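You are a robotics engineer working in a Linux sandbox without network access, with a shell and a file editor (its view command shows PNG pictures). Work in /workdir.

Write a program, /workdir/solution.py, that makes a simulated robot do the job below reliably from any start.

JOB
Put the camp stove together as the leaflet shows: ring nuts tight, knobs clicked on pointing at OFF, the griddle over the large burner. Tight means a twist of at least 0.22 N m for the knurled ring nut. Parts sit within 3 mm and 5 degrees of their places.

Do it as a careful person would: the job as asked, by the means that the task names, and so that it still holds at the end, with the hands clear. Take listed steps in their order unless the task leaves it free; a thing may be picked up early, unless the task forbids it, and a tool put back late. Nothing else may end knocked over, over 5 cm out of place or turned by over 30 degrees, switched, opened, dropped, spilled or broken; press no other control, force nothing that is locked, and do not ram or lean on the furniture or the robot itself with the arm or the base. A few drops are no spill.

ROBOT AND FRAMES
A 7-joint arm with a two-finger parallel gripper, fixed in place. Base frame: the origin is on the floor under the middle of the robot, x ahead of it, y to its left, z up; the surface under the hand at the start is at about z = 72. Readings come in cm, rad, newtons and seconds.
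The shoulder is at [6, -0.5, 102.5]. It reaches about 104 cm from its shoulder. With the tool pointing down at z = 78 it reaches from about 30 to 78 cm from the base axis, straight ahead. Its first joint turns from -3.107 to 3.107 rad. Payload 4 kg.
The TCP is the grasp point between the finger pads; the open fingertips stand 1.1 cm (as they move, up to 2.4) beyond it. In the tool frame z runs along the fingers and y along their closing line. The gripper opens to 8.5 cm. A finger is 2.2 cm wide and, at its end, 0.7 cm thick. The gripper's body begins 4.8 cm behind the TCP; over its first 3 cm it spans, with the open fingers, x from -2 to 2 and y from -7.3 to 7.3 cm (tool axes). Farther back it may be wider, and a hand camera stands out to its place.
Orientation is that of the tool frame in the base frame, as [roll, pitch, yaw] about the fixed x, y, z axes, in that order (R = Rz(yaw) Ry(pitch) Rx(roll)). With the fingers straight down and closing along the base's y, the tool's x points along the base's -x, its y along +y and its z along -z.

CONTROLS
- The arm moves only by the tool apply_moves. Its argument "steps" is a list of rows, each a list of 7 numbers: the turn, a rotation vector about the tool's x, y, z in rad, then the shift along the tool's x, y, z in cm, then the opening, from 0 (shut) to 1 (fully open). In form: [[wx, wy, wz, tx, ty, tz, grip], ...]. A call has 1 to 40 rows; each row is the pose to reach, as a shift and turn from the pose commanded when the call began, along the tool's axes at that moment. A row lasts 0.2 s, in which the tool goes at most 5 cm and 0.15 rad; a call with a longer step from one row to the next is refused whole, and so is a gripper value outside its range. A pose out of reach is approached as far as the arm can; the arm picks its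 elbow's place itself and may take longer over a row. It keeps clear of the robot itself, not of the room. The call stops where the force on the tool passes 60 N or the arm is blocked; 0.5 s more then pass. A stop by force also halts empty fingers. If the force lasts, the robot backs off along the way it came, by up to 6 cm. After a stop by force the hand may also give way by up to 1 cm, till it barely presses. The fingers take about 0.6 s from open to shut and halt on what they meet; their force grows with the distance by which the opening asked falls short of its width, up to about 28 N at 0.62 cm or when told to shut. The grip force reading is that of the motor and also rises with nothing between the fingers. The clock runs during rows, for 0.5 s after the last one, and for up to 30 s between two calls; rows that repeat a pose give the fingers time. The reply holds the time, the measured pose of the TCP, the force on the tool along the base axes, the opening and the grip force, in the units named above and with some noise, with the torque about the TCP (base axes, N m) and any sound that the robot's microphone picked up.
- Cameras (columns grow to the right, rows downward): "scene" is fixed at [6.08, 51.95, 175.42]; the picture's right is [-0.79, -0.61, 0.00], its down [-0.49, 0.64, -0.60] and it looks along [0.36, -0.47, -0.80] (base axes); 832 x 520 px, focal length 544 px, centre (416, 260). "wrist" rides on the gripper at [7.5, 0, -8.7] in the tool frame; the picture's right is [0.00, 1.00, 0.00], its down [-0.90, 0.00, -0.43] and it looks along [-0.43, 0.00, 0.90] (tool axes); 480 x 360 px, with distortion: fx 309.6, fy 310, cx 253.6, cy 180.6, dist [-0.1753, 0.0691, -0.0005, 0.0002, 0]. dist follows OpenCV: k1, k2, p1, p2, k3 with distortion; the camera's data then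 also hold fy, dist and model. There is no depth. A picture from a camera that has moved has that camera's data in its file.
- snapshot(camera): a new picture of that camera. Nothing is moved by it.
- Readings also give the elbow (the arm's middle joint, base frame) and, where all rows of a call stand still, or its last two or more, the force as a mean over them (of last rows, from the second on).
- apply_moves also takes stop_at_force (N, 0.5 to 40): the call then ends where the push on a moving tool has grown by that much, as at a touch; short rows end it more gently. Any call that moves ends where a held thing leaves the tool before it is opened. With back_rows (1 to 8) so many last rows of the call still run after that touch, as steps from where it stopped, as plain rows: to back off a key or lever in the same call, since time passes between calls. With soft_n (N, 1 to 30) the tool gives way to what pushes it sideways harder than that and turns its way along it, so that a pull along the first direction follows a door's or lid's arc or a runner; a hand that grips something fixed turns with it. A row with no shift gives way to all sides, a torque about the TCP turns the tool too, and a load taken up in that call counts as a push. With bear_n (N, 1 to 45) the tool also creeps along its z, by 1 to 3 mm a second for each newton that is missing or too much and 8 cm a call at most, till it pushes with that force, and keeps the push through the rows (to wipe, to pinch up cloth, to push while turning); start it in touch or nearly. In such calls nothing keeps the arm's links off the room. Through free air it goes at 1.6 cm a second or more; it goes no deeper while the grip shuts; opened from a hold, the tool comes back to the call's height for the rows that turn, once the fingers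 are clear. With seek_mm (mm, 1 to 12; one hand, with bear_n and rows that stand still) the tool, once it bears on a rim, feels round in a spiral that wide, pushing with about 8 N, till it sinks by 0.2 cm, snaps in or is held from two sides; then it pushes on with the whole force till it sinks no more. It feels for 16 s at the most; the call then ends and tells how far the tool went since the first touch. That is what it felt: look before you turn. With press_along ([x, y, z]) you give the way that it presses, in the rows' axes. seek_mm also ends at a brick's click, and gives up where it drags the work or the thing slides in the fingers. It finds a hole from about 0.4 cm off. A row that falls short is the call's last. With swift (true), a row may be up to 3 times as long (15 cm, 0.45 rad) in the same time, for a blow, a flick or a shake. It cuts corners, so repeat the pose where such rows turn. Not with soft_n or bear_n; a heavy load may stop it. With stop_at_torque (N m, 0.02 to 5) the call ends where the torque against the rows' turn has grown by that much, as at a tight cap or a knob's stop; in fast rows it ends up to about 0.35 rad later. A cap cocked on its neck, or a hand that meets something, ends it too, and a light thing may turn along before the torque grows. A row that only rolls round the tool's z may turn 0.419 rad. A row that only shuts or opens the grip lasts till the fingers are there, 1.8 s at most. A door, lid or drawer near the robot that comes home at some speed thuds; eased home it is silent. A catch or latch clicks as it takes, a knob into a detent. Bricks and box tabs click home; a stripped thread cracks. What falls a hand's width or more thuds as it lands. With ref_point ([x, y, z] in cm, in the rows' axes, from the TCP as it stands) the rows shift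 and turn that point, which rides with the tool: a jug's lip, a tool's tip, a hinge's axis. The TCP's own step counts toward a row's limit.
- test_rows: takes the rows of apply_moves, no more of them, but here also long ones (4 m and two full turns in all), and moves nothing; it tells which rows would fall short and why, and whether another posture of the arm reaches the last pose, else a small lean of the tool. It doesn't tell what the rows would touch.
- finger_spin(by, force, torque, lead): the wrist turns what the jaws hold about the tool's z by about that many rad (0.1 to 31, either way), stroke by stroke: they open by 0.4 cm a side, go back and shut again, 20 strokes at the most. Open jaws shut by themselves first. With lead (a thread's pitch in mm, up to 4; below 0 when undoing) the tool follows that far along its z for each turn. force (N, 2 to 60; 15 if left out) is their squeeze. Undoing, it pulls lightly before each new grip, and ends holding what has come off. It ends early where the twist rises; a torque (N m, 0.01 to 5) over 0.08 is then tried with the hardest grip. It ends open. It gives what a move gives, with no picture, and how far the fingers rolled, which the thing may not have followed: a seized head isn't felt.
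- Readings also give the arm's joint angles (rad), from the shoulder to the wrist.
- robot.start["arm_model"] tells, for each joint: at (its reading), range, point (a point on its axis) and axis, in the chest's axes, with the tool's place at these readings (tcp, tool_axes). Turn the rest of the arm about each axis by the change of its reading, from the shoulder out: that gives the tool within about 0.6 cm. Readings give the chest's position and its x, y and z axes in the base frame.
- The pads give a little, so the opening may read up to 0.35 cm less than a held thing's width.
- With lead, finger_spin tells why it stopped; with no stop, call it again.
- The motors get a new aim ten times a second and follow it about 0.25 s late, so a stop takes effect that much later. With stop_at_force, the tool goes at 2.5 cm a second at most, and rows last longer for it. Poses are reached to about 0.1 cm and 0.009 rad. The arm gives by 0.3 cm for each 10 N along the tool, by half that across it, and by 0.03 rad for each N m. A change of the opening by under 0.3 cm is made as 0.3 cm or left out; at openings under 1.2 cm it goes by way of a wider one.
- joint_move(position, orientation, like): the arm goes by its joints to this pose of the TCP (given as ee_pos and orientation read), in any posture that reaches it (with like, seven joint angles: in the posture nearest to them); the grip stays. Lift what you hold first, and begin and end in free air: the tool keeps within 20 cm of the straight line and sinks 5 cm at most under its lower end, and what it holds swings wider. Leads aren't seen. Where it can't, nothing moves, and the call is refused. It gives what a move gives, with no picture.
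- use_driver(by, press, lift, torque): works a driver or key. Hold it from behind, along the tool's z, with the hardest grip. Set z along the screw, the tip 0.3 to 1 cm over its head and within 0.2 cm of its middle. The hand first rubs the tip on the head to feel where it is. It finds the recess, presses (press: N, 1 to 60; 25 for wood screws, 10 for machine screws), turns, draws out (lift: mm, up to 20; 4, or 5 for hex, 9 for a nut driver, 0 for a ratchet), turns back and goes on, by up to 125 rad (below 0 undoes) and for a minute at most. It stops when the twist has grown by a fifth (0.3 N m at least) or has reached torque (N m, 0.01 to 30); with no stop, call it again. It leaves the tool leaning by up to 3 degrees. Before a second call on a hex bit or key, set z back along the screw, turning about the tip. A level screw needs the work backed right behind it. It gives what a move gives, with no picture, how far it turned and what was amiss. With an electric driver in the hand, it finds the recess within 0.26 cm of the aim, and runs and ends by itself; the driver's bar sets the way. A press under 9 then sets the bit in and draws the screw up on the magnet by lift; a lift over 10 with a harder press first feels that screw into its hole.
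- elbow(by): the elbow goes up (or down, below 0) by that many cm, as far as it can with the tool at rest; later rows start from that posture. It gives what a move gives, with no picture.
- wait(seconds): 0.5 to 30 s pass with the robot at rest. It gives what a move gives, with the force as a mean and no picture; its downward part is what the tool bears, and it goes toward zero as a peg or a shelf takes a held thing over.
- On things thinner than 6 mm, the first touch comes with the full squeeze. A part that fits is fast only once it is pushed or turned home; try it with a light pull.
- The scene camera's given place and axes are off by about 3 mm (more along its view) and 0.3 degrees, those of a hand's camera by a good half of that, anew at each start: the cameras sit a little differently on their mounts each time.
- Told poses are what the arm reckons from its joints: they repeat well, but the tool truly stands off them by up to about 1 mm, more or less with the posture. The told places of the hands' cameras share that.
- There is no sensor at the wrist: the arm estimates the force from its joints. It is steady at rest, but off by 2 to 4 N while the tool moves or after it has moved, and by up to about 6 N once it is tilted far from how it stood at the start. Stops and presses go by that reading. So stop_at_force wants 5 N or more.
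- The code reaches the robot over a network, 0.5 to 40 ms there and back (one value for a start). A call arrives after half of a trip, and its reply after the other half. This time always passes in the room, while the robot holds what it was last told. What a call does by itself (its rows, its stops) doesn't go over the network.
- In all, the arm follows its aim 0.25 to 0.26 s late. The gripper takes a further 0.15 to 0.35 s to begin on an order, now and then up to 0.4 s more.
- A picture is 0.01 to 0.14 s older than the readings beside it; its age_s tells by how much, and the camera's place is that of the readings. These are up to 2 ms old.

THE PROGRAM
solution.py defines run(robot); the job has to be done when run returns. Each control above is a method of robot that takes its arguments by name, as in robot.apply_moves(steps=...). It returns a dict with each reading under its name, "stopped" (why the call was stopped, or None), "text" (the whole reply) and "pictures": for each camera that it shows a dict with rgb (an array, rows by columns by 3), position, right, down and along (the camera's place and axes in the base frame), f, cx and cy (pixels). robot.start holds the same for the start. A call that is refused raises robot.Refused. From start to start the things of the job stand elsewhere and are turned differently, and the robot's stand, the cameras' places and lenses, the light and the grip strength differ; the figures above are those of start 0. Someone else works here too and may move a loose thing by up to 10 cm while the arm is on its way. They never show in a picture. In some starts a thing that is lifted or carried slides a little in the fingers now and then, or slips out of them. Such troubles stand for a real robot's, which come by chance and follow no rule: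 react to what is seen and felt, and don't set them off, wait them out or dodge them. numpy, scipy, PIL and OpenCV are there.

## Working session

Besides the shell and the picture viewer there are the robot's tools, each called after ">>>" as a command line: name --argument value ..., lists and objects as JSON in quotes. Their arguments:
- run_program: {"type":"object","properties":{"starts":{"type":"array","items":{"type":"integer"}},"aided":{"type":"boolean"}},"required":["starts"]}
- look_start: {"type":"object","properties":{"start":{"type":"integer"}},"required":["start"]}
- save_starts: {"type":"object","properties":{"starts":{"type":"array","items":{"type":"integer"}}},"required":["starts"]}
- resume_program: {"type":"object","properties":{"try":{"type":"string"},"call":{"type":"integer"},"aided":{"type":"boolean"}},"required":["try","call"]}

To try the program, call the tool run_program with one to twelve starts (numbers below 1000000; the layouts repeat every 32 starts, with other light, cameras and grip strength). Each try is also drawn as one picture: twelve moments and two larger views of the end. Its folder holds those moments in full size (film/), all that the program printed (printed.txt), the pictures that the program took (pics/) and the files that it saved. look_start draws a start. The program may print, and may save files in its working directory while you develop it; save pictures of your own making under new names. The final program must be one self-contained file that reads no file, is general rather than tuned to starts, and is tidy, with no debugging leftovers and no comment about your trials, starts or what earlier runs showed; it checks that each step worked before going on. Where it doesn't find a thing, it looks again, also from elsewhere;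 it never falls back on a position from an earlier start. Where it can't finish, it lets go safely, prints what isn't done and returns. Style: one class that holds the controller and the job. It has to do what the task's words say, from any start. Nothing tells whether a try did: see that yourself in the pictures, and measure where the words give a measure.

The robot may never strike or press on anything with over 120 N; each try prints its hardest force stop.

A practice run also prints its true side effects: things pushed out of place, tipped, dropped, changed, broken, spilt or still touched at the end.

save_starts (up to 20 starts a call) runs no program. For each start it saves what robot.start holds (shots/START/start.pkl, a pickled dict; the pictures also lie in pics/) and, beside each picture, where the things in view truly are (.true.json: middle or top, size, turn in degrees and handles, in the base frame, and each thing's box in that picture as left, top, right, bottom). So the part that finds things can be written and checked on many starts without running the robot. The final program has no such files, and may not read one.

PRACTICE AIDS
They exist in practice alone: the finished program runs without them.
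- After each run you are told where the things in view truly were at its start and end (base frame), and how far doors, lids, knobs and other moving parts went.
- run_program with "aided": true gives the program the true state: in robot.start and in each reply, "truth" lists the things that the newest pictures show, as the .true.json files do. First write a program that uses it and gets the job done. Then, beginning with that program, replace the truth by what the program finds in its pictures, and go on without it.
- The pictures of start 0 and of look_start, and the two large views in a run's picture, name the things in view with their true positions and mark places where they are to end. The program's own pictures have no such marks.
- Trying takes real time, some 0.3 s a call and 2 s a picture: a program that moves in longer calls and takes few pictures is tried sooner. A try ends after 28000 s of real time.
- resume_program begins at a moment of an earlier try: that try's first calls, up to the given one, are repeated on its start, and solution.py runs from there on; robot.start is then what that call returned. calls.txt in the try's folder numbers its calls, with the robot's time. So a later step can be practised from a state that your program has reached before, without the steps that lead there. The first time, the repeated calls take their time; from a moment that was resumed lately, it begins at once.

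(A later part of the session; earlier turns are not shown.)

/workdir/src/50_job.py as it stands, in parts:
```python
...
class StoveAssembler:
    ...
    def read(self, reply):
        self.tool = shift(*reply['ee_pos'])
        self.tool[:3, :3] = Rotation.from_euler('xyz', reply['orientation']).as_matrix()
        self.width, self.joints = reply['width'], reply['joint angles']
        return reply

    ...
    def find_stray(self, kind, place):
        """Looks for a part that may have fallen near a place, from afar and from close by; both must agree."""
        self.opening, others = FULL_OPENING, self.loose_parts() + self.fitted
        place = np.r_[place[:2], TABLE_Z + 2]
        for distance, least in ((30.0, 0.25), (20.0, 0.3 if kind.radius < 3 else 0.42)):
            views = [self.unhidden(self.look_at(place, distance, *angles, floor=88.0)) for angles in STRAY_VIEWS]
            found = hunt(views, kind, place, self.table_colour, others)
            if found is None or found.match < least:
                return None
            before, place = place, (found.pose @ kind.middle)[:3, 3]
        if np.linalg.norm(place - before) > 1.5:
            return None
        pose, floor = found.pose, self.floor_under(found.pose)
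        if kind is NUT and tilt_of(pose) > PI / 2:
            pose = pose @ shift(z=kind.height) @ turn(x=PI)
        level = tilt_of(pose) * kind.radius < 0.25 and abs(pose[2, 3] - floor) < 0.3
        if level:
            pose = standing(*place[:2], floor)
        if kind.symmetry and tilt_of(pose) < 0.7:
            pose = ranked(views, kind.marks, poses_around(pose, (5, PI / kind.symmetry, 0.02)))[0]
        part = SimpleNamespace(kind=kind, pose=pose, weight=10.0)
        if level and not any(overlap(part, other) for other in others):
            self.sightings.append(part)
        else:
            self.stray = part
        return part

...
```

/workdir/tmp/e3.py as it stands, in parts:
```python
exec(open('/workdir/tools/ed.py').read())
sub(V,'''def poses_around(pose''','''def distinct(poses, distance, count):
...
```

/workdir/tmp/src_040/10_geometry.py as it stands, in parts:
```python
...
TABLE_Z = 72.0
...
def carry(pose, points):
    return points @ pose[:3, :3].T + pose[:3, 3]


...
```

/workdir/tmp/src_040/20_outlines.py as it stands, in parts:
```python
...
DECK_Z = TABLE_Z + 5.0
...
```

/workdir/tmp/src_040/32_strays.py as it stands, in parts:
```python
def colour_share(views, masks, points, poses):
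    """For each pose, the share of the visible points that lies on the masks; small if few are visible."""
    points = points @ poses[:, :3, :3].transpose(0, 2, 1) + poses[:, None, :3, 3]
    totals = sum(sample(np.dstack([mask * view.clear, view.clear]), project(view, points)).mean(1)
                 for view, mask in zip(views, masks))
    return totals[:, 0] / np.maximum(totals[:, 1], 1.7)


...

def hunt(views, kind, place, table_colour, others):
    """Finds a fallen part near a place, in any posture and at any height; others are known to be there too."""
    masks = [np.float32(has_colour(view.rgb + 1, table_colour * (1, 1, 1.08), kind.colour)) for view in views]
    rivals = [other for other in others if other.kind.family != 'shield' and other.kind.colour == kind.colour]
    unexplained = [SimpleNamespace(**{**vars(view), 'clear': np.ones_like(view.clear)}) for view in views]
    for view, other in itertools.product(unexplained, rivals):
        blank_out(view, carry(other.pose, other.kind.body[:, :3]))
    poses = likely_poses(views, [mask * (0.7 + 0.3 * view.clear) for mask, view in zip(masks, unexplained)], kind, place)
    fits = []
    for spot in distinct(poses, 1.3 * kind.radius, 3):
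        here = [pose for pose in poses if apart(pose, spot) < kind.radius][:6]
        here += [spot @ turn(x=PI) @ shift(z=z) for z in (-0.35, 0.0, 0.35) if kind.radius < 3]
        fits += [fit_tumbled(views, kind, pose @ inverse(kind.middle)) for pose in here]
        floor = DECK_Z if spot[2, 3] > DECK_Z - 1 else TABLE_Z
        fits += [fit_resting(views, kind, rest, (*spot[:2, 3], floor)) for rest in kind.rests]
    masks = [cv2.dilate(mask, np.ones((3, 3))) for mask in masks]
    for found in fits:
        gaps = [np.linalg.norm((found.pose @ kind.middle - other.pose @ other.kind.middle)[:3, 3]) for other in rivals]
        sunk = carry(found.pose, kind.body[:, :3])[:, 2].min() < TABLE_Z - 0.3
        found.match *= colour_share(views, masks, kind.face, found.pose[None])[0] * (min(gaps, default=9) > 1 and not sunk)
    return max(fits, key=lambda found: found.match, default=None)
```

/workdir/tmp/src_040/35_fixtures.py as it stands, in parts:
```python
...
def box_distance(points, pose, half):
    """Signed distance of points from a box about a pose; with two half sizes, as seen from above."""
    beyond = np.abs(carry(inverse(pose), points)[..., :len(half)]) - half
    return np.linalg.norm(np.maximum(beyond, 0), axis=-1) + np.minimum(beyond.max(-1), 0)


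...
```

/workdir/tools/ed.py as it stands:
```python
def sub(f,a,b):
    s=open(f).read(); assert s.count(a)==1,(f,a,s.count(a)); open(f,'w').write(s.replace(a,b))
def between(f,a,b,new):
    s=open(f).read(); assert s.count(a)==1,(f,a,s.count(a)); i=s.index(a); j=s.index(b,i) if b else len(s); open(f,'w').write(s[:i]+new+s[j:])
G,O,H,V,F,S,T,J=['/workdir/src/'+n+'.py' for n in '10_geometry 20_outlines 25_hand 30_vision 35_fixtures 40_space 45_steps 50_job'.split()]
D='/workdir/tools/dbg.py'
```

```bash
cd /workdir && grep -n -A6 "def box_distance" src/*.py && grep -n "hunt(" tools/*.py src/*.py | head; cat > tmp/e.py <<'EOF'
exec(open('/workdir/tools/ed.py').read())
R='/workdir/src/32_strays.py'
sub(R,"def hunt(views, kind, place, table_colour, others):","def hunt(views, kind, place, table_colour, stove, others):")
sub(R,'''        sunk = carry(found.pose, kind.body[:, :3])[:, 2].min() < TABLE_Z - 0.3
        found.match *= colour_share(views, masks, kind.face, found.pose[None])[0] * (min(gaps, default=9) > 1 and not sunk)
''','''        points = carry(found.pose, kind.body[:, :3])
        floors = np.where(box_distance(points, stove, (15, 10)) < -0.5, DECK_Z - 0.5, TABLE_Z - 0.3)
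        possible = min(gaps, default=9) > 1 and np.all(points[:, 2] > floors)
        found.match *= colour_share(views, masks, kind.face, found.pose[None])[0] * possible
''')
sub(J,"found = hunt(views, kind, place, self.table_colour, others)","found = hunt(views, kind, place, self.table_colour, self.stove, others)")
EOF
python3 tmp/e.py; python3 tools/build.py dbg; cat tools/h.py
```

```text
src/35_fixtures.py:22:def box_distance(points, pose, half):
src/35_fixtures.py-23-    """Signed distance of points from a box about a pose; with two half sizes, as seen from above."""
src/35_fixtures.py-24-    beyond = np.abs(carry(inverse(pose), points)[..., :len(half)]) - half
src/35_fixtures.py-25-    return np.linalg.norm(np.maximum(beyond, 0), axis=-1) + np.minimum(beyond.max(-1), 0)
src/35_fixtures.py-26-
src/35_fixtures.py-27-
src/35_fixtures.py-28-def find_patch(mosaic, channel, half):
tools/dbg.py:98:def hunt(views, kind, *a):
tools/dbg.py:99:    f = _hunt(views, kind, *a)
tools/t15.py:11:    f=hunt([j.unhidden(v) for v in V],k,np.array(c.place),tcol(c.run),j.loose_parts()+j.fitted)
tools/t16.py:10:        f=hunt(V,k,np.array(c.place),tc,[]); mid=carry(f.pose,UP*1.0); mid[2]=73.5
tools/t17.py:7:    hunt(V,k,np.array(c.place),tcol(c.run),j.loose_parts()+j.fitted)
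tools/t34.py:6:    f=hunt(U,kind,np.array(place),j.table_colour,j.loose_parts())
src/32_strays.py:62:def hunt(views, kind, place, table_colour, others):
src/50_job.py:373:            found = hunt(views, kind, place, self.table_colour, others)
import sys, glob, pickle, json, time
sys.path.insert(0,'/workdir/tools')
exec(''.join(open(f).read() for f in sorted(glob.glob('/workdir/src/[0-8]*.py'))))
from mont import mont
np.set_printoptions(precision=2,suppress=True,linewidth=170)
def rec(run,n): return pickle.load(open(glob.glob(f'{run}/v_{n:03d}_*.pkl')[0],'rb'))
def loadv(run,n,mount=np.eye(4)):
    r=rec(run,n); v=make_view(r['pic'],mount); v.r=r; v.raw=r['pic']['rgb']
    v.tool=shift(*r['p']); v.tool[:3,:3]=r['R']
    if 'dist' in r['pic']:
        for h in finger_hulls(r['width']): blank_out(v,carry(v.tool,h))
    return v
def truth(s): return json.load(open(f'/workdir/shots/{s%32}/pics/000_scene.true.json'))['things']
def show(v,items=(),scale=2,mask=False,texts=()):
    im=cv2.resize(v.raw[...,::-1],None,fx=scale,fy=scale,interpolation=cv2.INTER_CUBIC)
    if mask:
        m=cv2.resize(v.clear,None,fx=scale,fy=scale)<.5; im[m,0]=200
    for o in items:
        vis=((v.pose[:3,3]-o[:,:3])*o[:,6:]).sum(1)>0
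        for u in (project(v,o[vis,:3])+.5)*scale-.5:
            if np.all(np.abs(u)<1e4): cv2.circle(im,(int(u[0]*16),int(u[1]*16)),12,(255,0,255),-1,cv2.LINE_AA,4)
    for p,t in texts:
        u=project(v,p)*scale; cv2.putText(im,t,(int(u[0]),int(u[1])),0,.45,(0,255,255),1)
    return im
import io as _io, functools, os
KINDS={k.name:k for k in ROUND_KINDS+[SHORT_SHIELD,LONG_SHIELD]}
class _U(pickle.Unpickler):
    def persistent_load(self,n): return KINDS[n]
@functools.lru_cache(None)
def metas(run):
    m=pickle.load(open(f'/workdir/runs/{run}/meta.pkl','rb'))
    keys=sorted(k for k in m if isinstance(k,int))
    fs=sorted((f for f in glob.glob(f'/workdir/runs/{run}/pics/*.png') if not os.path.basename(f).startswith('000_')),key=lambda f:int(os.path.basename(f).split('_')[0]))
    for k,f in zip(keys,fs[-len(keys):]): m[k]['file']=f
    return {k:m[k] for k in keys}
class Fake:
    start=dict(ee_pos=[43,0,110],orientation=[PI,0,0],width=8.5,**{'joint angles':[0]*7})
def load(run,n,mount=None):
    m=metas(run)[n]; pic=json.load(open(m['file'][:-3]+'json')); pic['rgb']=cv2.imread(m['file'])[...,::-1]
    wrist='dist' in pic
    v=make_view(pic,(m['mount'] if mount is None else mount) if wrist else np.eye(4)); v.raw=pic['rgb']; v.tool=m['tool']; v.m=m; v.n=n; v.pic=pic
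    if wrist:
        for h in finger_hulls(m['width']): blank_out(v,carry(v.tool,h))
    v.job=StoveAssembler(Fake())
    if m['state']: vars(v.job).update(_U(_io.BytesIO(m['state'])).load())
    return v
def label(im,t):
    im=np.ascontiguousarray(im); cv2.putText(im,t,(4,16),0,.55,(0,255,255),1); return im
```

>>> run_program --starts '[169,170,171,172,173,174,175,176,177,178,179,180]'

```text
start 169: the program ran to its end; ended at 1054 s after 425 calls; force stops 0; side effects: none; picture: runs/042_start169/film.png
truly, at the start (base frame, cm): camp stove body middle [35.3, 42.2, 75.9], turned -45.0 degrees; drip bowl middle [73.7, 27.2, 72.7], turned 150.0 degrees; large burner cup middle [46.7, 24.5, 73.2], turned 67.0 degrees; large flame ring middle [46.4, 6.0, 72.7], turned -13.0 degrees; large burner top middle [10.8, 41.8, 72.6], turned -80.0 degrees; pan support middle [48.6, 71.3, 75.3], turned 48.0 degrees; drip bowl middle [74.7, 4.0, 72.7], turned -78.0 degrees; small burner cup middle [24.6, 28.5, 73.2], turned -101.0 degrees; small flame ring middle [65.2, 35.6, 72.7], turned -9.0 degrees; small burner top middle [55.5, 16.7, 72.6], turned 52.0 degrees; pan support middle [29.9, 76.2, 75.3], turned 42.0 degrees; short wind shield middle [42.7, 56.7, 78.0], turned -45.0 degrees; short wind shield middle [53.1, 46.2, 78.0], turned -45.0 degrees; long wind shield middle [50.9, 54.4, 78.0], turned -45.0 degrees; pitta griddle middle [14.8, 61.5, 73.8], turned -25.0 degrees; knurled ring nut middle [38.4, 17.8, 72.5], turned 109.0 degrees
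truly, at the end (base frame, cm): camp stove body middle [35.3, 42.2, 75.9], turned -45.0 degrees; drip bowl middle [31.0, 48.0, 77.7], turned 180.0 degrees; large burner cup middle [30.9, 48.0, 79.8], turned 127.0 degrees; pan support middle [41.2, 37.9, 80.3], turned -45.0 degrees; drip bowl middle [41.1, 37.9, 77.7], turned -33.0 degrees; small burner top middle [41.2, 37.9, 82.0], turned 81.0 degrees; pan support middle [31.0, 47.9, 80.3], turned 45.0 degrees; short wind shield middle [26.4, 53.0, 82.0], turned 45.0 degrees; short wind shield middle [46.2, 33.3, 82.0], turned 45.0 degrees; long wind shield middle [41.0, 47.8, 82.0], turned -45.0 degrees; pitta griddle middle [31.0, 48.1, 84.7], turned -45.0 degrees; control knob middle [26.7, 39.2, 78.4], turned -45.0 degrees; knurled ring nut middle [30.9, 48.0, 77.8], turned 23.0 degrees; control knob middle [32.4, 33.5, 78.4], turned -43.0 degrees; slotted shield stand middle [49.7, 53.2, 73.4], turned -45.0 degrees
fitted 18, 0 notes

start 170: the program ran to its end; ended at 1135 s after 462 calls; force stops 0; side effects: none; picture: runs/042_start170/film.png
truly, at the start (base frame, cm): camp stove body middle [28.2, 31.2, 75.9], turned 137.0 degrees; drip bowl middle [60.9, 31.1, 72.7], turned -24.0 degrees; large burner cup middle [44.9, 18.2, 73.2], turned 5.0 degrees; large flame ring middle [48.7, 1.4, 72.7], turned 114.0 degrees; large burner top middle [5.0, 44.9, 72.6], turned -25.0 degrees; pan support middle [28.3, 61.3, 75.3], turned -44.0 degrees; drip bowl middle [77.1, 22.3, 72.7], turned -42.0 degrees; small burner cup middle [77.9, 8.3, 73.2], turned -16.0 degrees; small flame ring middle [58.7, 19.0, 72.7], turned -99.0 degrees; small burner top middle [67.1, 14.5, 72.6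], turned -86.0 degrees; pan support middle [15.8, 71.3, 75.3], turned -28.0 degrees; short wind shield middle [41.7, 53.5, 78.0], turned -33.0 degrees; short wind shield middle [54.1, 45.4, 78.0], turned -33.0 degrees; long wind shield middle [50.2, 53.0, 78.0], turned -33.0 degrees; pitta griddle middle [13.5, 53.5, 73.8], turned -48.0 degrees; knurled ring nut middle [41.0, 9.1, 72.5], turned 113.0 degrees
truly, at the end (base frame, cm): camp stove body middle [28.2, 31.2, 75.9], turned 137.0 degrees; drip bowl middle [22.3, 35.3, 77.7], turned 10.0 degrees; pan support middle [22.2, 35.4, 80.3], turned -42.0 degrees; drip bowl middle [32.7, 25.7, 77.7], turned -51.0 degrees; small burner cup middle [22.2, 35.4, 79.8], turned 47.0 degrees; small flame ring middle [22.3, 35.4, 81.2], turned -53.0 degrees; small burner top middle [22.2, 35.4, 82.0], turned -43.0 degrees; pan support middle [32.7, 25.6, 80.3], turned -43.0 degrees; short wind shield middle [37.5, 20.7, 82.0], turned 47.0 degrees; short wind shield middle [17.0, 39.7, 82.0], turned 47.0 degrees; long wind shield middle [22.7, 25.1, 82.0], turned -43.0 degrees; pitta griddle middle [32.8, 25.7, 84.7], turned -43.0 degrees; knurled ring nut middle [22.2, 35.4, 77.8], turned -169.0 degrees; control knob middle [30.8, 40.0, 78.4], turned 137.0 degrees; control knob middle [36.7, 34.5, 78.4], turned 137.0 degrees
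206 s8 MISHAP in pick/confirm : the large burner top is not where it was
280 s11 MISHAP in pick : a move was stopped: stopped in row 5: the held thing left the tool; the commanded pose is now
fitted 18, 2 notes

start 171: the program ran to its end; ended at 1347 s after 546 calls; force stops 0; side effects: none; picture: runs/042_start171/film.png
truly, at the start (base frame, cm): camp stove body middle [35.1, 42.1, 75.9], turned -45.0 degrees; drip bowl middle [59.1, 60.2, 72.7], turned 165.0 degrees; large burner cup middle [63.1, 40.9, 73.2], turned 130.0 degrees; large flame ring middle [52.6, 6.7, 72.7], turned 145.0 degrees; large burner top middle [3.4, 65.7, 72.6], turned 21.0 degrees; pan support middle [22.7, 64.8, 75.3], turned -41.0 degrees; drip bowl middle [75.3, 13.0, 72.7], turned -78.0 degrees; small burner cup middle [35.5, 21.7, 73.2], turned 138.0 degrees; small flame ring middle [55.1, 35.1, 72.7], turned 29.0 degrees; small burner top middle [45.6, 21.2, 72.6], turned 154.0 degrees; pan support middle [29.9, 82.2, 75.3], turned 43.0 degrees; short wind shield middle [40.1, 57.6, 78.0], turned -45.0 degrees; short wind shield middle [50.5, 47.1, 78.0], turned -45.0 degrees; long wind shield middle [48.3, 55.4, 78.0], turned -45.0 degrees; pitta griddle middle [11.5, 55.5, 73.8], turned -136.0 degrees; knurled ring nut middle [48.0, 14.0, 72.5], turned 92.0 degrees
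truly, at the end (base frame, cm): camp stove body middle [35.1, 42.2, 75.9], turned -45.0 degrees; drip bowl middle [30.6, 47.9, 77.7], turned -129.0 degrees; pan support middle [40.8, 37.9, 80.3], turned -45.0 degrees; drip bowl middle [40.8, 37.9, 77.7], turned -39.0 degrees; small burner cup middle [40.9, 37.9, 79.8], turned 154.0 degrees; small flame ring middle [40.9, 37.9, 81.2], turned 56.0 degrees; small burner top middle [40.9, 37.9, 82.0], turned -175.0 degrees; pan support middle [30.7, 47.9, 80.3], turned -45.0 degrees; short wind shield middle [26.1, 53.0, 82.0], turned 45.0 degrees; short wind shield middle [46.1, 33.2, 82.0], turned 45.0 degrees; long wind shield middle [40.9, 48.0, 82.0], turned -45.0 degrees; pitta griddle middle [30.5, 47.9, 84.7], turned -45.0 degrees; control knob middle [26.5, 39.2, 78.4], turned -46.0 degrees; knurled ring nut middle [30.7, 48.0, 77.8], turned 2.0 degrees; control knob middle [32.1, 33.6, 78.4], turned -45.0 degrees; slotted shield stand middle [46.9, 53.9, 73.4], turned -45.0 degrees
54 s0 MISHAP in put_on : a move was stopped: stopped in row 13: the held thing left the tool; the commanded pose is 
76 s0 MISHAP in pick/confirm : the drip bowl is not where it was
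91 s0 MISHAP in put_on/check_hold : the drip bowl has slipped out
151 s1 MISHAP in put_on : a move was stopped: stopped in row 8: the held thing left the tool; the commanded pose is n
fitted 18, 4 notes

start 172: the program ran to its end; ended at 1114 s after 471 calls; force stops 0; side effects: none; picture: runs/042_start172/film.png
truly, at the start (base frame, cm): camp stove body middle [48.3, 15.9, 75.9], turned -90.0 degrees; drip bowl middle [69.0, -6.0, 72.7], turned -62.0 degrees; large burner cup middle [34.1, -27.4, 73.2], turned -14.0 degrees; large flame ring middle [44.2, -18.9, 72.7], turned 64.0 degrees; large burner top middle [42.7, 62.4, 72.6], turned 100.0 degrees; pan support middle [61.4, 39.9, 75.3], turned -72.0 degrees; drip bowl middle [60.5, -28.5, 72.7], turned -152.0 degrees; small burner cup middle [32.8, -2.5, 73.2], turned -116.0 degrees; small flame ring middle [57.9, -15.2, 72.7], turned -5.0 degrees; small burner top middle [46.5, -5.9, 72.6], turned 92.0 degrees; pan support middle [65.7, 57.5, 75.3], turned 117.0 degrees; short wind shield middle [66.7, 25.0, 78.0], turned -101.0 degrees; short wind shield middle [64.0, 10.5, 78.0], turned -101.0 degrees; long wind shield middle [69.5, 17.0, 78.0], turned -101.0 degrees; pitta griddle middle [39.3, 41.2, 73.8], turned 172.0 degrees; knurled ring nut middle [37.0, -10.6, 72.5], turned -32.0 degrees
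truly, at the end (base frame, cm): camp stove body middle [48.3, 15.9, 75.9], turned -90.0 degrees; drip bowl middle [49.4, 8.8, 77.7], turned 72.0 degrees; large burner cup middle [49.3, 23.1, 79.8], turned 89.0 degrees; pan support middle [49.2, 23.2, 80.3], turned -90.0 degrees; drip bowl middle [49.3, 23.1, 77.7], turned -107.0 degrees; small burner top middle [49.4, 8.7, 82.0], turned 123.0 degrees; pan support middle [49.4, 8.8, 80.3], turned 1.0 degrees; short wind shield middle [49.6, 30.0, 82.0], turned -180.0 degrees; short wind shield middle [49.8, 2.1, 82.0], turned 0.0 degrees; long wind shield middle [56.5, 15.9, 82.0], turned -90.0 degrees; pitta griddle middle [49.3, 23.2, 84.7], turned -90.0 degrees; control knob middle [40.1, 11.9, 78.4], turned -89.0 degrees; knurled ring nut middle [49.2, 23.1, 77.8], turned 66.0 degrees; control knob middle [40.1, 19.9, 78.4], turned -90.0 degrees; slotted shield stand middle [67.8, 17.3, 73.4], turned -102.0 degrees
284 s12 MISHAP in pick/confirm : the knob is not where it was
fitted 18, 1 notes

start 173: the program ran to its end; ended at 1045 s after 428 calls; force stops 0; side effects: none; picture: runs/042_start173/film.png
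truly, at the start (base frame, cm): camp stove body middle [44.6, 0.0, 75.9], turned -90.0 degrees; drip bowl middle [64.1, -19.4, 72.7], turned -101.0 degrees; large burner cup middle [28.5, -36.6, 73.2], turned 10.0 degrees; large flame ring middle [37.5, -37.1, 72.7], turned -32.0 degrees; large burner top middle [28.5, 18.9, 72.6], turned 179.0 degrees; pan support middle [53.8, 25.3, 75.3], turned -84.0 degrees; drip bowl middle [62.2, -37.6, 72.7], turned 44.0 degrees; small burner cup middle [29.2, -0.1, 73.2], turned -153.0 degrees; small flame ring middle [49.5, -35.1, 72.7], turned -54.0 degrees; small burner top middle [29.8, -19.8, 72.6], turned 113.0 degrees; pan support middle [72.0, 29.5, 75.3], turned -24.0 degrees; short wind shield middle [61.7, 9.1, 78.0], turned -82.0 degrees; short wind shield middle [63.7, -5.5, 78.0], turned -82.0 degrees; long wind shield middle [66.9, 2.4, 78.0], turned -82.0 degrees; pitta griddle middle [40.2, 22.6, 73.8], turned 88.0 degrees; knurled ring nut middle [40.5, -24.1, 72.5], turned -100.0 degrees
truly, at the end (base frame, cm): camp stove body middle [44.6, 0.0, 75.9], turned -90.0 degrees; drip bowl middle [45.6, -7.1, 77.7], turned -176.0 degrees; pan support middle [45.6, -7.1, 80.3], turned -90.0 degrees; drip bowl middle [45.6, 7.2, 77.7], turned 89.0 degrees; small burner cup middle [45.7, -7.2, 79.8], turned -153.0 degrees; small flame ring middle [45.7, -7.2, 81.2], turned -26.0 degrees; small burner top middle [45.8, -7.3, 82.0], turned 143.0 degrees; pan support middle [45.6, 7.2, 80.3], turned 0.0 degrees; short wind shield middle [46.1, 14.0, 82.0], turned 0.0 degrees; short wind shield middle [46.1, -14.2, 82.0], turned 0.0 degrees; long wind shield middle [52.6, -0.1, 82.0], turned -90.0 degrees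; pitta griddle middle [45.6, 7.2, 84.7], turned 90.0 degrees; knurled ring nut middle [45.6, -7.2, 77.8], turned -72.0 degrees; control knob middle [36.4, 4.0, 78.4], turned -90.0 degrees; control knob middle [36.4, -4.0, 78.4], turned -90.0 degrees; slotted shield stand middle [65.5, 2.2, 73.4], turned -82.0 degrees
fitted 18, 0 notes

start 174: the program ran to its end; ended at 1068 s after 431 calls; force stops 0; side effects: none; picture: runs/042_start174/film.png
truly, at the start (base frame, cm): camp stove body middle [40.1, 11.9, 75.9], turned -97.0 degrees; drip bowl middle [58.5, -12.7, 72.7], turned -95.0 degrees; large burner cup middle [34.1, -12.3, 73.2], turned 122.0 degrees; large flame ring middle [38.7, -33.5, 72.7], turned 74.0 degrees; large burner top middle [63.5, 56.7, 72.6], turned 13.0 degrees; pan support middle [77.9, 40.4, 75.3], turned 61.0 degrees; drip bowl middle [58.5, -25.0, 72.7], turned -90.0 degrees; small burner cup middle [31.4, -32.7, 73.2], turned -89.0 degrees; small flame ring middle [36.4, -26.2, 72.7], turned 93.0 degrees; small burner top middle [59.7, -33.2, 72.6], turned 7.0 degrees; pan support middle [41.9, 52.5, 75.3], turned -88.0 degrees; short wind shield middle [59.6, 25.7, 78.0], turned -88.0 degrees; short wind shield middle [60.2, 10.9, 78.0], turned -88.0 degrees; long wind shield middle [64.1, 18.5, 78.0], turned -88.0 degrees; pitta griddle middle [50.3, 37.9, 73.8], turned -179.0 degrees; knurled ring nut middle [41.6, -11.2, 72.5], turned 43.0 degrees
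truly, at the end (base frame, cm): camp stove body middle [40.1, 11.9, 75.9], turned -97.0 degrees; drip bowl middle [42.0, 19.0, 77.7], turned -57.0 degrees; pan support middle [42.0, 19.0, 80.3], turned -7.0 degrees; drip bowl middle [40.2, 4.6, 77.7], turned -83.0 degrees; small burner cup middle [40.2, 4.6, 79.8], turned -24.0 degrees; small flame ring middle [40.2, 4.6, 81.2], turned 145.0 degrees; small burner top middle [40.1, 4.6, 82.0], turned 15.0 degrees; pan support middle [40.1, 4.6, 80.3], turned -97.0 degrees; short wind shield middle [43.3, 25.6, 82.0], turned -7.0 degrees; short wind shield middle [39.8, -2.1, 82.0], turned -7.0 degrees; long wind shield middle [48.3, 10.8, 82.0], turned -97.0 degrees; pitta griddle middle [42.0, 18.8, 84.7], turned -97.0 degrees; knurled ring nut middle [40.2, 4.6, 77.8], turned 52.0 degrees; control knob middle [31.5, 8.9, 78.4], turned -98.0 degrees; control knob middle [32.5, 16.9, 78.4], turned -97.0 degrees; slotted shield stand middle [62.4, 18.4, 73.4], turned -87.0 degrees
fitted 18, 0 notes

start 175: the program ran to its end; ended at 1102 s after 437 calls; force stops 0; side effects: none; picture: runs/042_start175/film.png
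truly, at the start (base frame, cm): camp stove body middle [45.3, 10.0, 75.9], turned 82.0 degrees; drip bowl middle [67.7, -14.8, 72.7], turned -102.0 degrees; large burner cup middle [57.0, -42.0, 73.2], turned -14.0 degrees; large flame ring middle [45.0, -22.7, 72.7], turned -88.0 degrees; large burner top middle [37.2, 45.1, 72.6], turned -155.0 degrees; pan support middle [67.1, 34.8, 75.3], turned -97.0 degrees; drip bowl middle [66.8, -27.8, 72.7], turned -22.0 degrees; small burner cup middle [38.5, -29.8, 73.2], turned 81.0 degrees; small flame ring middle [67.1, -5.3, 72.7], turned 5.0 degrees; small burner top middle [56.1, -25.3, 72.6], turned -134.0 degrees; pan support middle [73.1, 52.1, 75.3], turned 14.0 degrees; short wind shield middle [62.9, 19.9, 78.0], turned -89.0 degrees; short wind shield middle [63.1, 5.1, 78.0], turned -89.0 degrees; long wind shield middle [67.2, 12.5, 78.0], turned -89.0 degrees; pitta griddle middle [46.2, 33.7, 73.8], turned -91.0 degrees; knurled ring nut middle [46.5, -12.5, 72.5], turned 143.0 degrees
truly, at the end (base frame, cm): camp stove body middle [45.3, 10.0, 75.9], turned 81.0 degrees; pan support middle [43.3, 3.0, 80.3], turned -99.0 degrees; drip bowl middle [45.5, 17.2, 77.7], turned 28.0 degrees; small burner cup middle [45.4, 17.3, 79.8], turned 156.0 degrees; small flame ring middle [45.5, 17.3, 81.2], turned 69.0 degrees; small burner top middle [45.6, 17.3, 82.0], turned -82.0 degrees; pan support middle [45.5, 17.2, 80.3], turned -98.0 degrees; short wind shield middle [41.8, -3.6, 82.0], turned -9.0 degrees; short wind shield middle [45.9, 24.1, 82.0], turned -9.0 degrees; long wind shield middle [37.2, 11.3, 82.0], turned 81.0 degrees; pitta griddle middle [43.2, 3.1, 84.7], turned -99.0 degrees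; knurled ring nut middle [45.4, 17.3, 77.8], turned -163.0 degrees; control knob middle [52.8, 4.8, 78.4], turned 81.0 degrees; control knob middle [54.0, 12.8, 78.4], turned 81.0 degrees; slotted shield stand middle [65.3, 12.5, 73.4], turned -90.0 degrees
fitted 18, 0 notes

start 176: the program ran to its end; ended at 1205 s after 526 calls; force stops 0; side effects: none; picture: runs/042_start176/film.png
truly, at the start (base frame, cm): camp stove body middle [34.7, 28.0, 75.9], turned 135.0 degrees; drip bowl middle [66.2, 23.6, 72.7], turned -51.0 degrees; large burner cup middle [63.3, -6.4, 73.2], turned 123.0 degrees; large flame ring middle [49.9, 2.6, 72.7], turned 93.0 degrees; large burner top middle [5.3, 44.0, 72.6], turned 106.0 degrees; pan support middle [35.5, 64.7, 75.3], turned 165.0 degrees; drip bowl middle [78.1, 14.7, 72.7], turned -130.0 degrees; small burner cup middle [58.9, 50.3, 73.2], turned -151.0 degrees; small flame ring middle [67.4, 10.2, 72.7], turned 93.0 degrees; small burner top middle [84.1, 7.7, 72.6], turned -44.0 degrees; pan support middle [19.1, 74.4, 75.3], turned -138.0 degrees; short wind shield middle [41.8, 46.8, 78.0], turned -54.0 degrees; short wind shield middle [50.4, 34.7, 78.0], turned -54.0 degrees; long wind shield middle [49.6, 43.2, 78.0], turned -54.0 degrees; pitta griddle middle [18.0, 48.4, 73.8], turned -36.0 degrees; knurled ring nut middle [45.1, 8.2, 72.5], turned 131.0 degrees
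truly, at the end (base frame, cm): camp stove body middle [34.7, 28.1, 75.9], turned 135.0 degrees; drip bowl middle [28.9, 32.4, 77.7], turned -21.0 degrees; pan support middle [29.0, 32.5, 80.3], turned 135.0 degrees; small burner cup middle [28.9, 32.4, 79.8], turned -135.0 degrees; small flame ring middle [28.9, 32.4, 81.2], turned 142.0 degrees; small burner top middle [28.9, 32.4, 82.0], turned 1.0 degrees; pan support middle [39.0, 22.4, 80.3], turned 136.0 degrees; short wind shield middle [43.6, 17.2, 82.0], turned 45.0 degrees; short wind shield middle [23.6, 37.2, 82.0], turned 45.0 degrees; long wind shield middle [28.9, 22.3, 82.0], turned -45.0 degrees; pitta griddle middle [39.1, 22.3, 84.7], turned -45.0 degrees; knurled ring nut middle [28.9, 32.5, 77.8], turned -166.0 degrees; control knob middle [43.3, 31.0, 78.4], turned 134.0 degrees; control knob middle [37.7, 36.7, 78.4], turned 135.0 degrees; slotted shield stand middle [48.2, 42.2, 73.4], turned -55.0 degrees
310 s13 MISHAP in put_on : a move was stopped: stopped in row 6: the held thing left the tool; the commanded pose is n
460 s16 MISHAP in put_on/lower : the short wind shield does not go home
fitted 18, 2 notes

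start 177: the program ran to its end; ended at 1207 s after 487 calls; force stops 0; side effects: none; picture: runs/042_start177/film.png
truly, at the start (base frame, cm): camp stove body middle [31.5, 38.6, 75.9], turned -45.0 degrees; drip bowl middle [58.8, 33.9, 72.7], turned -11.0 degrees; large burner cup middle [46.4, 11.1, 73.2], turned 45.0 degrees; large flame ring middle [49.5, 1.8, 72.7], turned 132.0 degrees; large burner top middle [31.7, 69.9, 72.6], turned -145.0 degrees; pan support middle [22.2, 63.9, 75.3], turned -51.0 degrees; drip bowl middle [72.2, 16.7, 72.7], turned -63.0 degrees; small burner cup middle [57.8, -5.9, 73.2], turned 73.0 degrees; small flame ring middle [55.0, 20.3, 72.7], turned -51.0 degrees; small burner top middle [65.4, 7.9, 72.6], turned 58.0 degrees; pan support middle [10.1, 77.4, 75.3], turned -154.0 degrees; short wind shield middle [38.5, 56.3, 78.0], turned -43.0 degrees; short wind shield middle [49.3, 46.2, 78.0], turned -43.0 degrees; long wind shield middle [46.8, 54.4, 78.0], turned -43.0 degrees; pitta griddle middle [8.5, 56.6, 73.8], turned -113.0 degrees; knurled ring nut middle [30.2, 20.4, 72.5], turned -34.0 degrees
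truly, at the end (base frame, cm): camp stove body middle [31.5, 38.6, 75.9], turned -45.0 degrees; drip bowl middle [37.3, 34.4, 77.7], turned -56.0 degrees; pan support middle [27.1, 44.4, 80.3], turned -45.0 degrees; drip bowl middle [27.1, 44.4, 77.7], turned -20.0 degrees; small burner cup middle [37.4, 34.3, 79.8], turned 128.0 degrees; small flame ring middle [37.4, 34.3, 81.2], turned -63.0 degrees; small burner top middle [37.4, 34.4, 82.0], turned 103.0 degrees; pan support middle [37.3, 34.3, 80.3], turned 135.0 degrees; short wind shield middle [22.4, 49.7, 82.0], turned 45.0 degrees; short wind shield middle [42.4, 29.7, 82.0], turned 45.0 degrees; long wind shield middle [37.4, 44.4, 82.0], turned -45.0 degrees; pitta griddle middle [27.1, 44.5, 84.7], turned -45.0 degrees; knurled ring nut middle [37.4, 34.3, 77.8], turned -48.0 degrees; control knob middle [22.9, 35.7, 78.4], turned -45.0 degrees; knurled ring nut middle [27.2, 44.4, 77.8], turned 112.0 degrees; control knob middle [28.6, 30.0, 78.4], turned -45.0 degrees
203 s7 MISHAP in put_on : a move was stopped: stopped in row 5: the held thing left the tool; the commanded pose is n
294 s10 MISHAP in put_on/lower/press_down : a move was stopped: stopped in row 4: the held thing left the tool; the co
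fitted 18, 2 notes

start 178: the program ran to its end; ended at 1077 s after 450 calls; force stops 0; side effects: none; picture: runs/042_start178/film.png
truly, at the start (base frame, cm): camp stove body middle [38.6, 38.6, 75.9], turned -45.0 degrees; drip bowl middle [66.9, 32.6, 72.7], turned -38.0 degrees; large burner cup middle [54.3, 14.8, 73.2], turned 50.0 degrees; large flame ring middle [59.0, 1.4, 72.7], turned -111.0 degrees; large burner top middle [8.1, 68.1, 72.6], turned -126.0 degrees; pan support middle [39.8, 71.3, 75.3], turned 79.0 degrees; drip bowl middle [78.8, 19.1, 72.7], turned 159.0 degrees; small burner cup middle [26.5, 29.6, 73.2], turned -84.0 degrees; small flame ring middle [59.4, 20.3, 72.7], turned 172.0 degrees; small burner top middle [51.3, 4.5, 72.6], turned 36.0 degrees; pan support middle [18.9, 80.7, 75.3], turned -65.0 degrees; short wind shield middle [45.2, 53.8, 78.0], turned -47.0 degrees; short wind shield middle [55.2, 42.9, 78.0], turned -47.0 degrees; long wind shield middle [53.3, 51.2, 78.0], turned -47.0 degrees; pitta griddle middle [19.9, 55.5, 73.8], turned -29.0 degrees; knurled ring nut middle [44.8, 12.6, 72.5], turned -164.0 degrees
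truly, at the end (base frame, cm): camp stove body middle [38.6, 38.6, 75.9], turned -45.0 degrees; drip bowl middle [34.2, 44.5, 77.7], turned -68.0 degrees; large burner cup middle [34.2, 44.4, 79.8], turned 95.0 degrees; pan support middle [44.4, 34.3, 80.3], turned 45.0 degrees; drip bowl middle [44.4, 34.3, 77.7], turned -175.0 degrees; small burner top middle [44.3, 34.1, 82.0], turned 67.0 degrees; pan support middle [34.1, 44.5, 80.3], turned -46.0 degrees; short wind shield middle [29.7, 49.4, 82.0], turned 45.0 degrees; short wind shield middle [49.3, 29.9, 82.0], turned 45.0 degrees; long wind shield middle [44.4, 44.4, 82.0], turned -45.0 degrees; pitta griddle middle [34.2, 44.4, 84.7], turned -45.0 degrees; control knob middle [35.6, 30.0, 78.4], turned -45.0 degrees; knurled ring nut middle [34.2, 44.4, 77.8], turned 31.0 degrees; control knob middle [30.0, 35.7, 78.4], turned -45.0 degrees; slotted shield stand middle [52.1, 50.1, 73.4], turned -47.0 degrees
113 s3 MISHAP in pick/confirm : the ring nut is not where it was
fitted 18, 1 notes

start 179: the program ran to its end; ended at 1328 s after 538 calls; force stops 0; side effects: none; picture: runs/042_start179/film.png
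truly, at the start (base frame, cm): camp stove body middle [59.6, 10.0, 75.9], turned -89.0 degrees; drip bowl middle [88.0, 13.7, 72.7], turned -69.0 degrees; large burner cup middle [43.5, 11.8, 73.2], turned -37.0 degrees; large flame ring middle [48.1, -17.5, 72.7], turned 23.0 degrees; large burner top middle [50.1, 58.2, 72.6], turned -154.0 degrees; pan support middle [84.7, 33.7, 75.3], turned -101.0 degrees; drip bowl middle [75.4, -24.5, 72.7], turned -15.0 degrees; small burner cup middle [60.2, -18.0, 73.2], turned -75.0 degrees; small flame ring middle [65.9, -24.0, 72.7], turned -91.0 degrees; small burner top middle [49.7, -26.0, 72.6], turned -165.0 degrees; pan support middle [73.4, 53.6, 75.3], turned 101.0 degrees; short wind shield middle [74.2, 10.5, 78.0], turned -90.0 degrees; short wind shield middle [74.1, -4.3, 78.0], turned -90.0 degrees; long wind shield middle [78.4, 3.1, 78.0], turned -90.0 degrees; pitta griddle middle [57.9, 34.7, 73.8], turned 15.0 degrees; knurled ring nut middle [45.0, -4.2, 72.5], turned -107.0 degrees
truly, at the end (base frame, cm): camp stove body middle [59.6, 10.0, 75.9], turned -89.0 degrees; drip bowl middle [60.7, 2.9, 77.7], turned 165.0 degrees; pan support middle [60.8, 2.9, 80.3], turned -179.0 degrees; drip bowl middle [60.5, 17.2, 77.7], turned -29.0 degrees; small burner cup middle [60.7, 2.8, 79.8], turned -53.0 degrees; small flame ring middle [60.8, 2.8, 81.2], turned -59.0 degrees; small burner top middle [60.7, 2.8, 82.0], turned 55.0 degrees; pan support middle [60.6, 17.2, 80.3], turned 1.0 degrees; short wind shield middle [60.9, 24.0, 82.0], turned 1.0 degrees; short wind shield middle [61.2, -4.0, 82.0], turned 1.0 degrees; long wind shield middle [67.8, 10.1, 82.0], turned -89.0 degrees;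 pitta griddle middle [60.5, 17.2, 84.7], turned 91.0 degrees; knurled ring nut middle [60.7, 2.8, 77.8], turned -118.0 degrees; control knob middle [51.3, 13.9, 78.4], turned -89.0 degrees; control knob middle [51.4, 5.9, 78.4], turned -89.0 degrees; slotted shield stand middle [76.2, 3.1, 73.4], turned -90.0 degrees
67 s1 MISHAP in pick/confirm : the drip bowl is not where it was
81 s1 MISHAP in pick/plan : there is no way to take the drip bowl
82 s1 MISHAP in pick/plan : there is no way to take the drip bowl
255 s9 MISHAP in put_on : a move was stopped: stopped in row 9: the held thing left the tool; the commanded pose is n
478 s16 MISHAP in pick : a move was stopped: stopped in row 7: the held thing left the tool; the commanded pose is now
fitted 18, 5 notes

start 180: the program ran to its end; ended at 1176 s after 435 calls; force stops 0; side effects: none; picture: runs/042_start180/film.png
truly, at the start (base frame, cm): camp stove body middle [38.0, -3.5, 75.9], turned 86.0 degrees; drip bowl middle [59.6, -28.0, 72.7], turned -73.0 degrees; large burner cup middle [42.8, -57.5, 73.2], turned 9.0 degrees; large flame ring middle [36.2, -38.3, 72.7], turned 6.0 degrees; large burner top middle [44.8, 35.4, 72.6], turned -88.0 degrees; pan support middle [57.0, 18.5, 75.3], turned -90.0 degrees; drip bowl middle [56.9, -51.9, 72.7], turned 105.0 degrees; small burner cup middle [44.8, -34.9, 73.2], turned -76.0 degrees; small flame ring middle [33.7, -30.5, 72.7], turned -110.0 degrees; small burner top middle [33.9, -49.4, 72.6], turned -44.0 degrees; pan support middle [57.3, 34.7, 75.3], turned -120.0 degrees; short wind shield middle [60.0, 3.3, 78.0], turned -65.0 degrees; short wind shield middle [66.3, -10.1, 78.0], turned -65.0 degrees; long wind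 shield middle [66.9, -1.6, 78.0], turned -65.0 degrees; pitta griddle middle [40.5, 21.0, 73.8], turned -89.0 degrees; knurled ring nut middle [37.1, -24.1, 72.5], turned 26.0 degrees
truly, at the end (base frame, cm): camp stove body middle [37.9, -3.5, 75.9], turned 86.0 degrees; drip bowl middle [37.4, 3.6, 77.7], turned -47.0 degrees; pan support middle [37.4, 3.6, 80.3], turned -94.0 degrees; drip bowl middle [36.4, -10.6, 77.7], turned 101.0 degrees; small burner cup middle [37.4, 3.7, 79.8], turned -29.0 degrees; small flame ring middle [37.4, 3.7, 81.2], turned -53.0 degrees; small burner top middle [37.4, 3.7, 82.0], turned 21.0 degrees; pan support middle [36.5, -10.6, 80.3], turned 176.0 degrees; short wind shield middle [35.6, -17.4, 82.0], turned -4.0 degrees; short wind shield middle [37.5, 10.8, 82.0], turned -4.0 degrees; long wind shield middle [29.8, -2.9, 82.0], turned -94.0 degrees; pitta griddle middle [36.6, -10.7, 84.7], turned 86.0 degrees; knurled ring nut middle [37.4, 3.7, 77.8], turned 77.0 degrees; control knob middle [45.9, -8.1, 78.4], turned 86.0 degrees; knurled ring nut middle [36.5, -10.7, 77.8], turned -104.0 degrees; control knob middle [46.4, -0.1, 78.4], turned 86.0 degrees
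fitted 18, 0 notes
```

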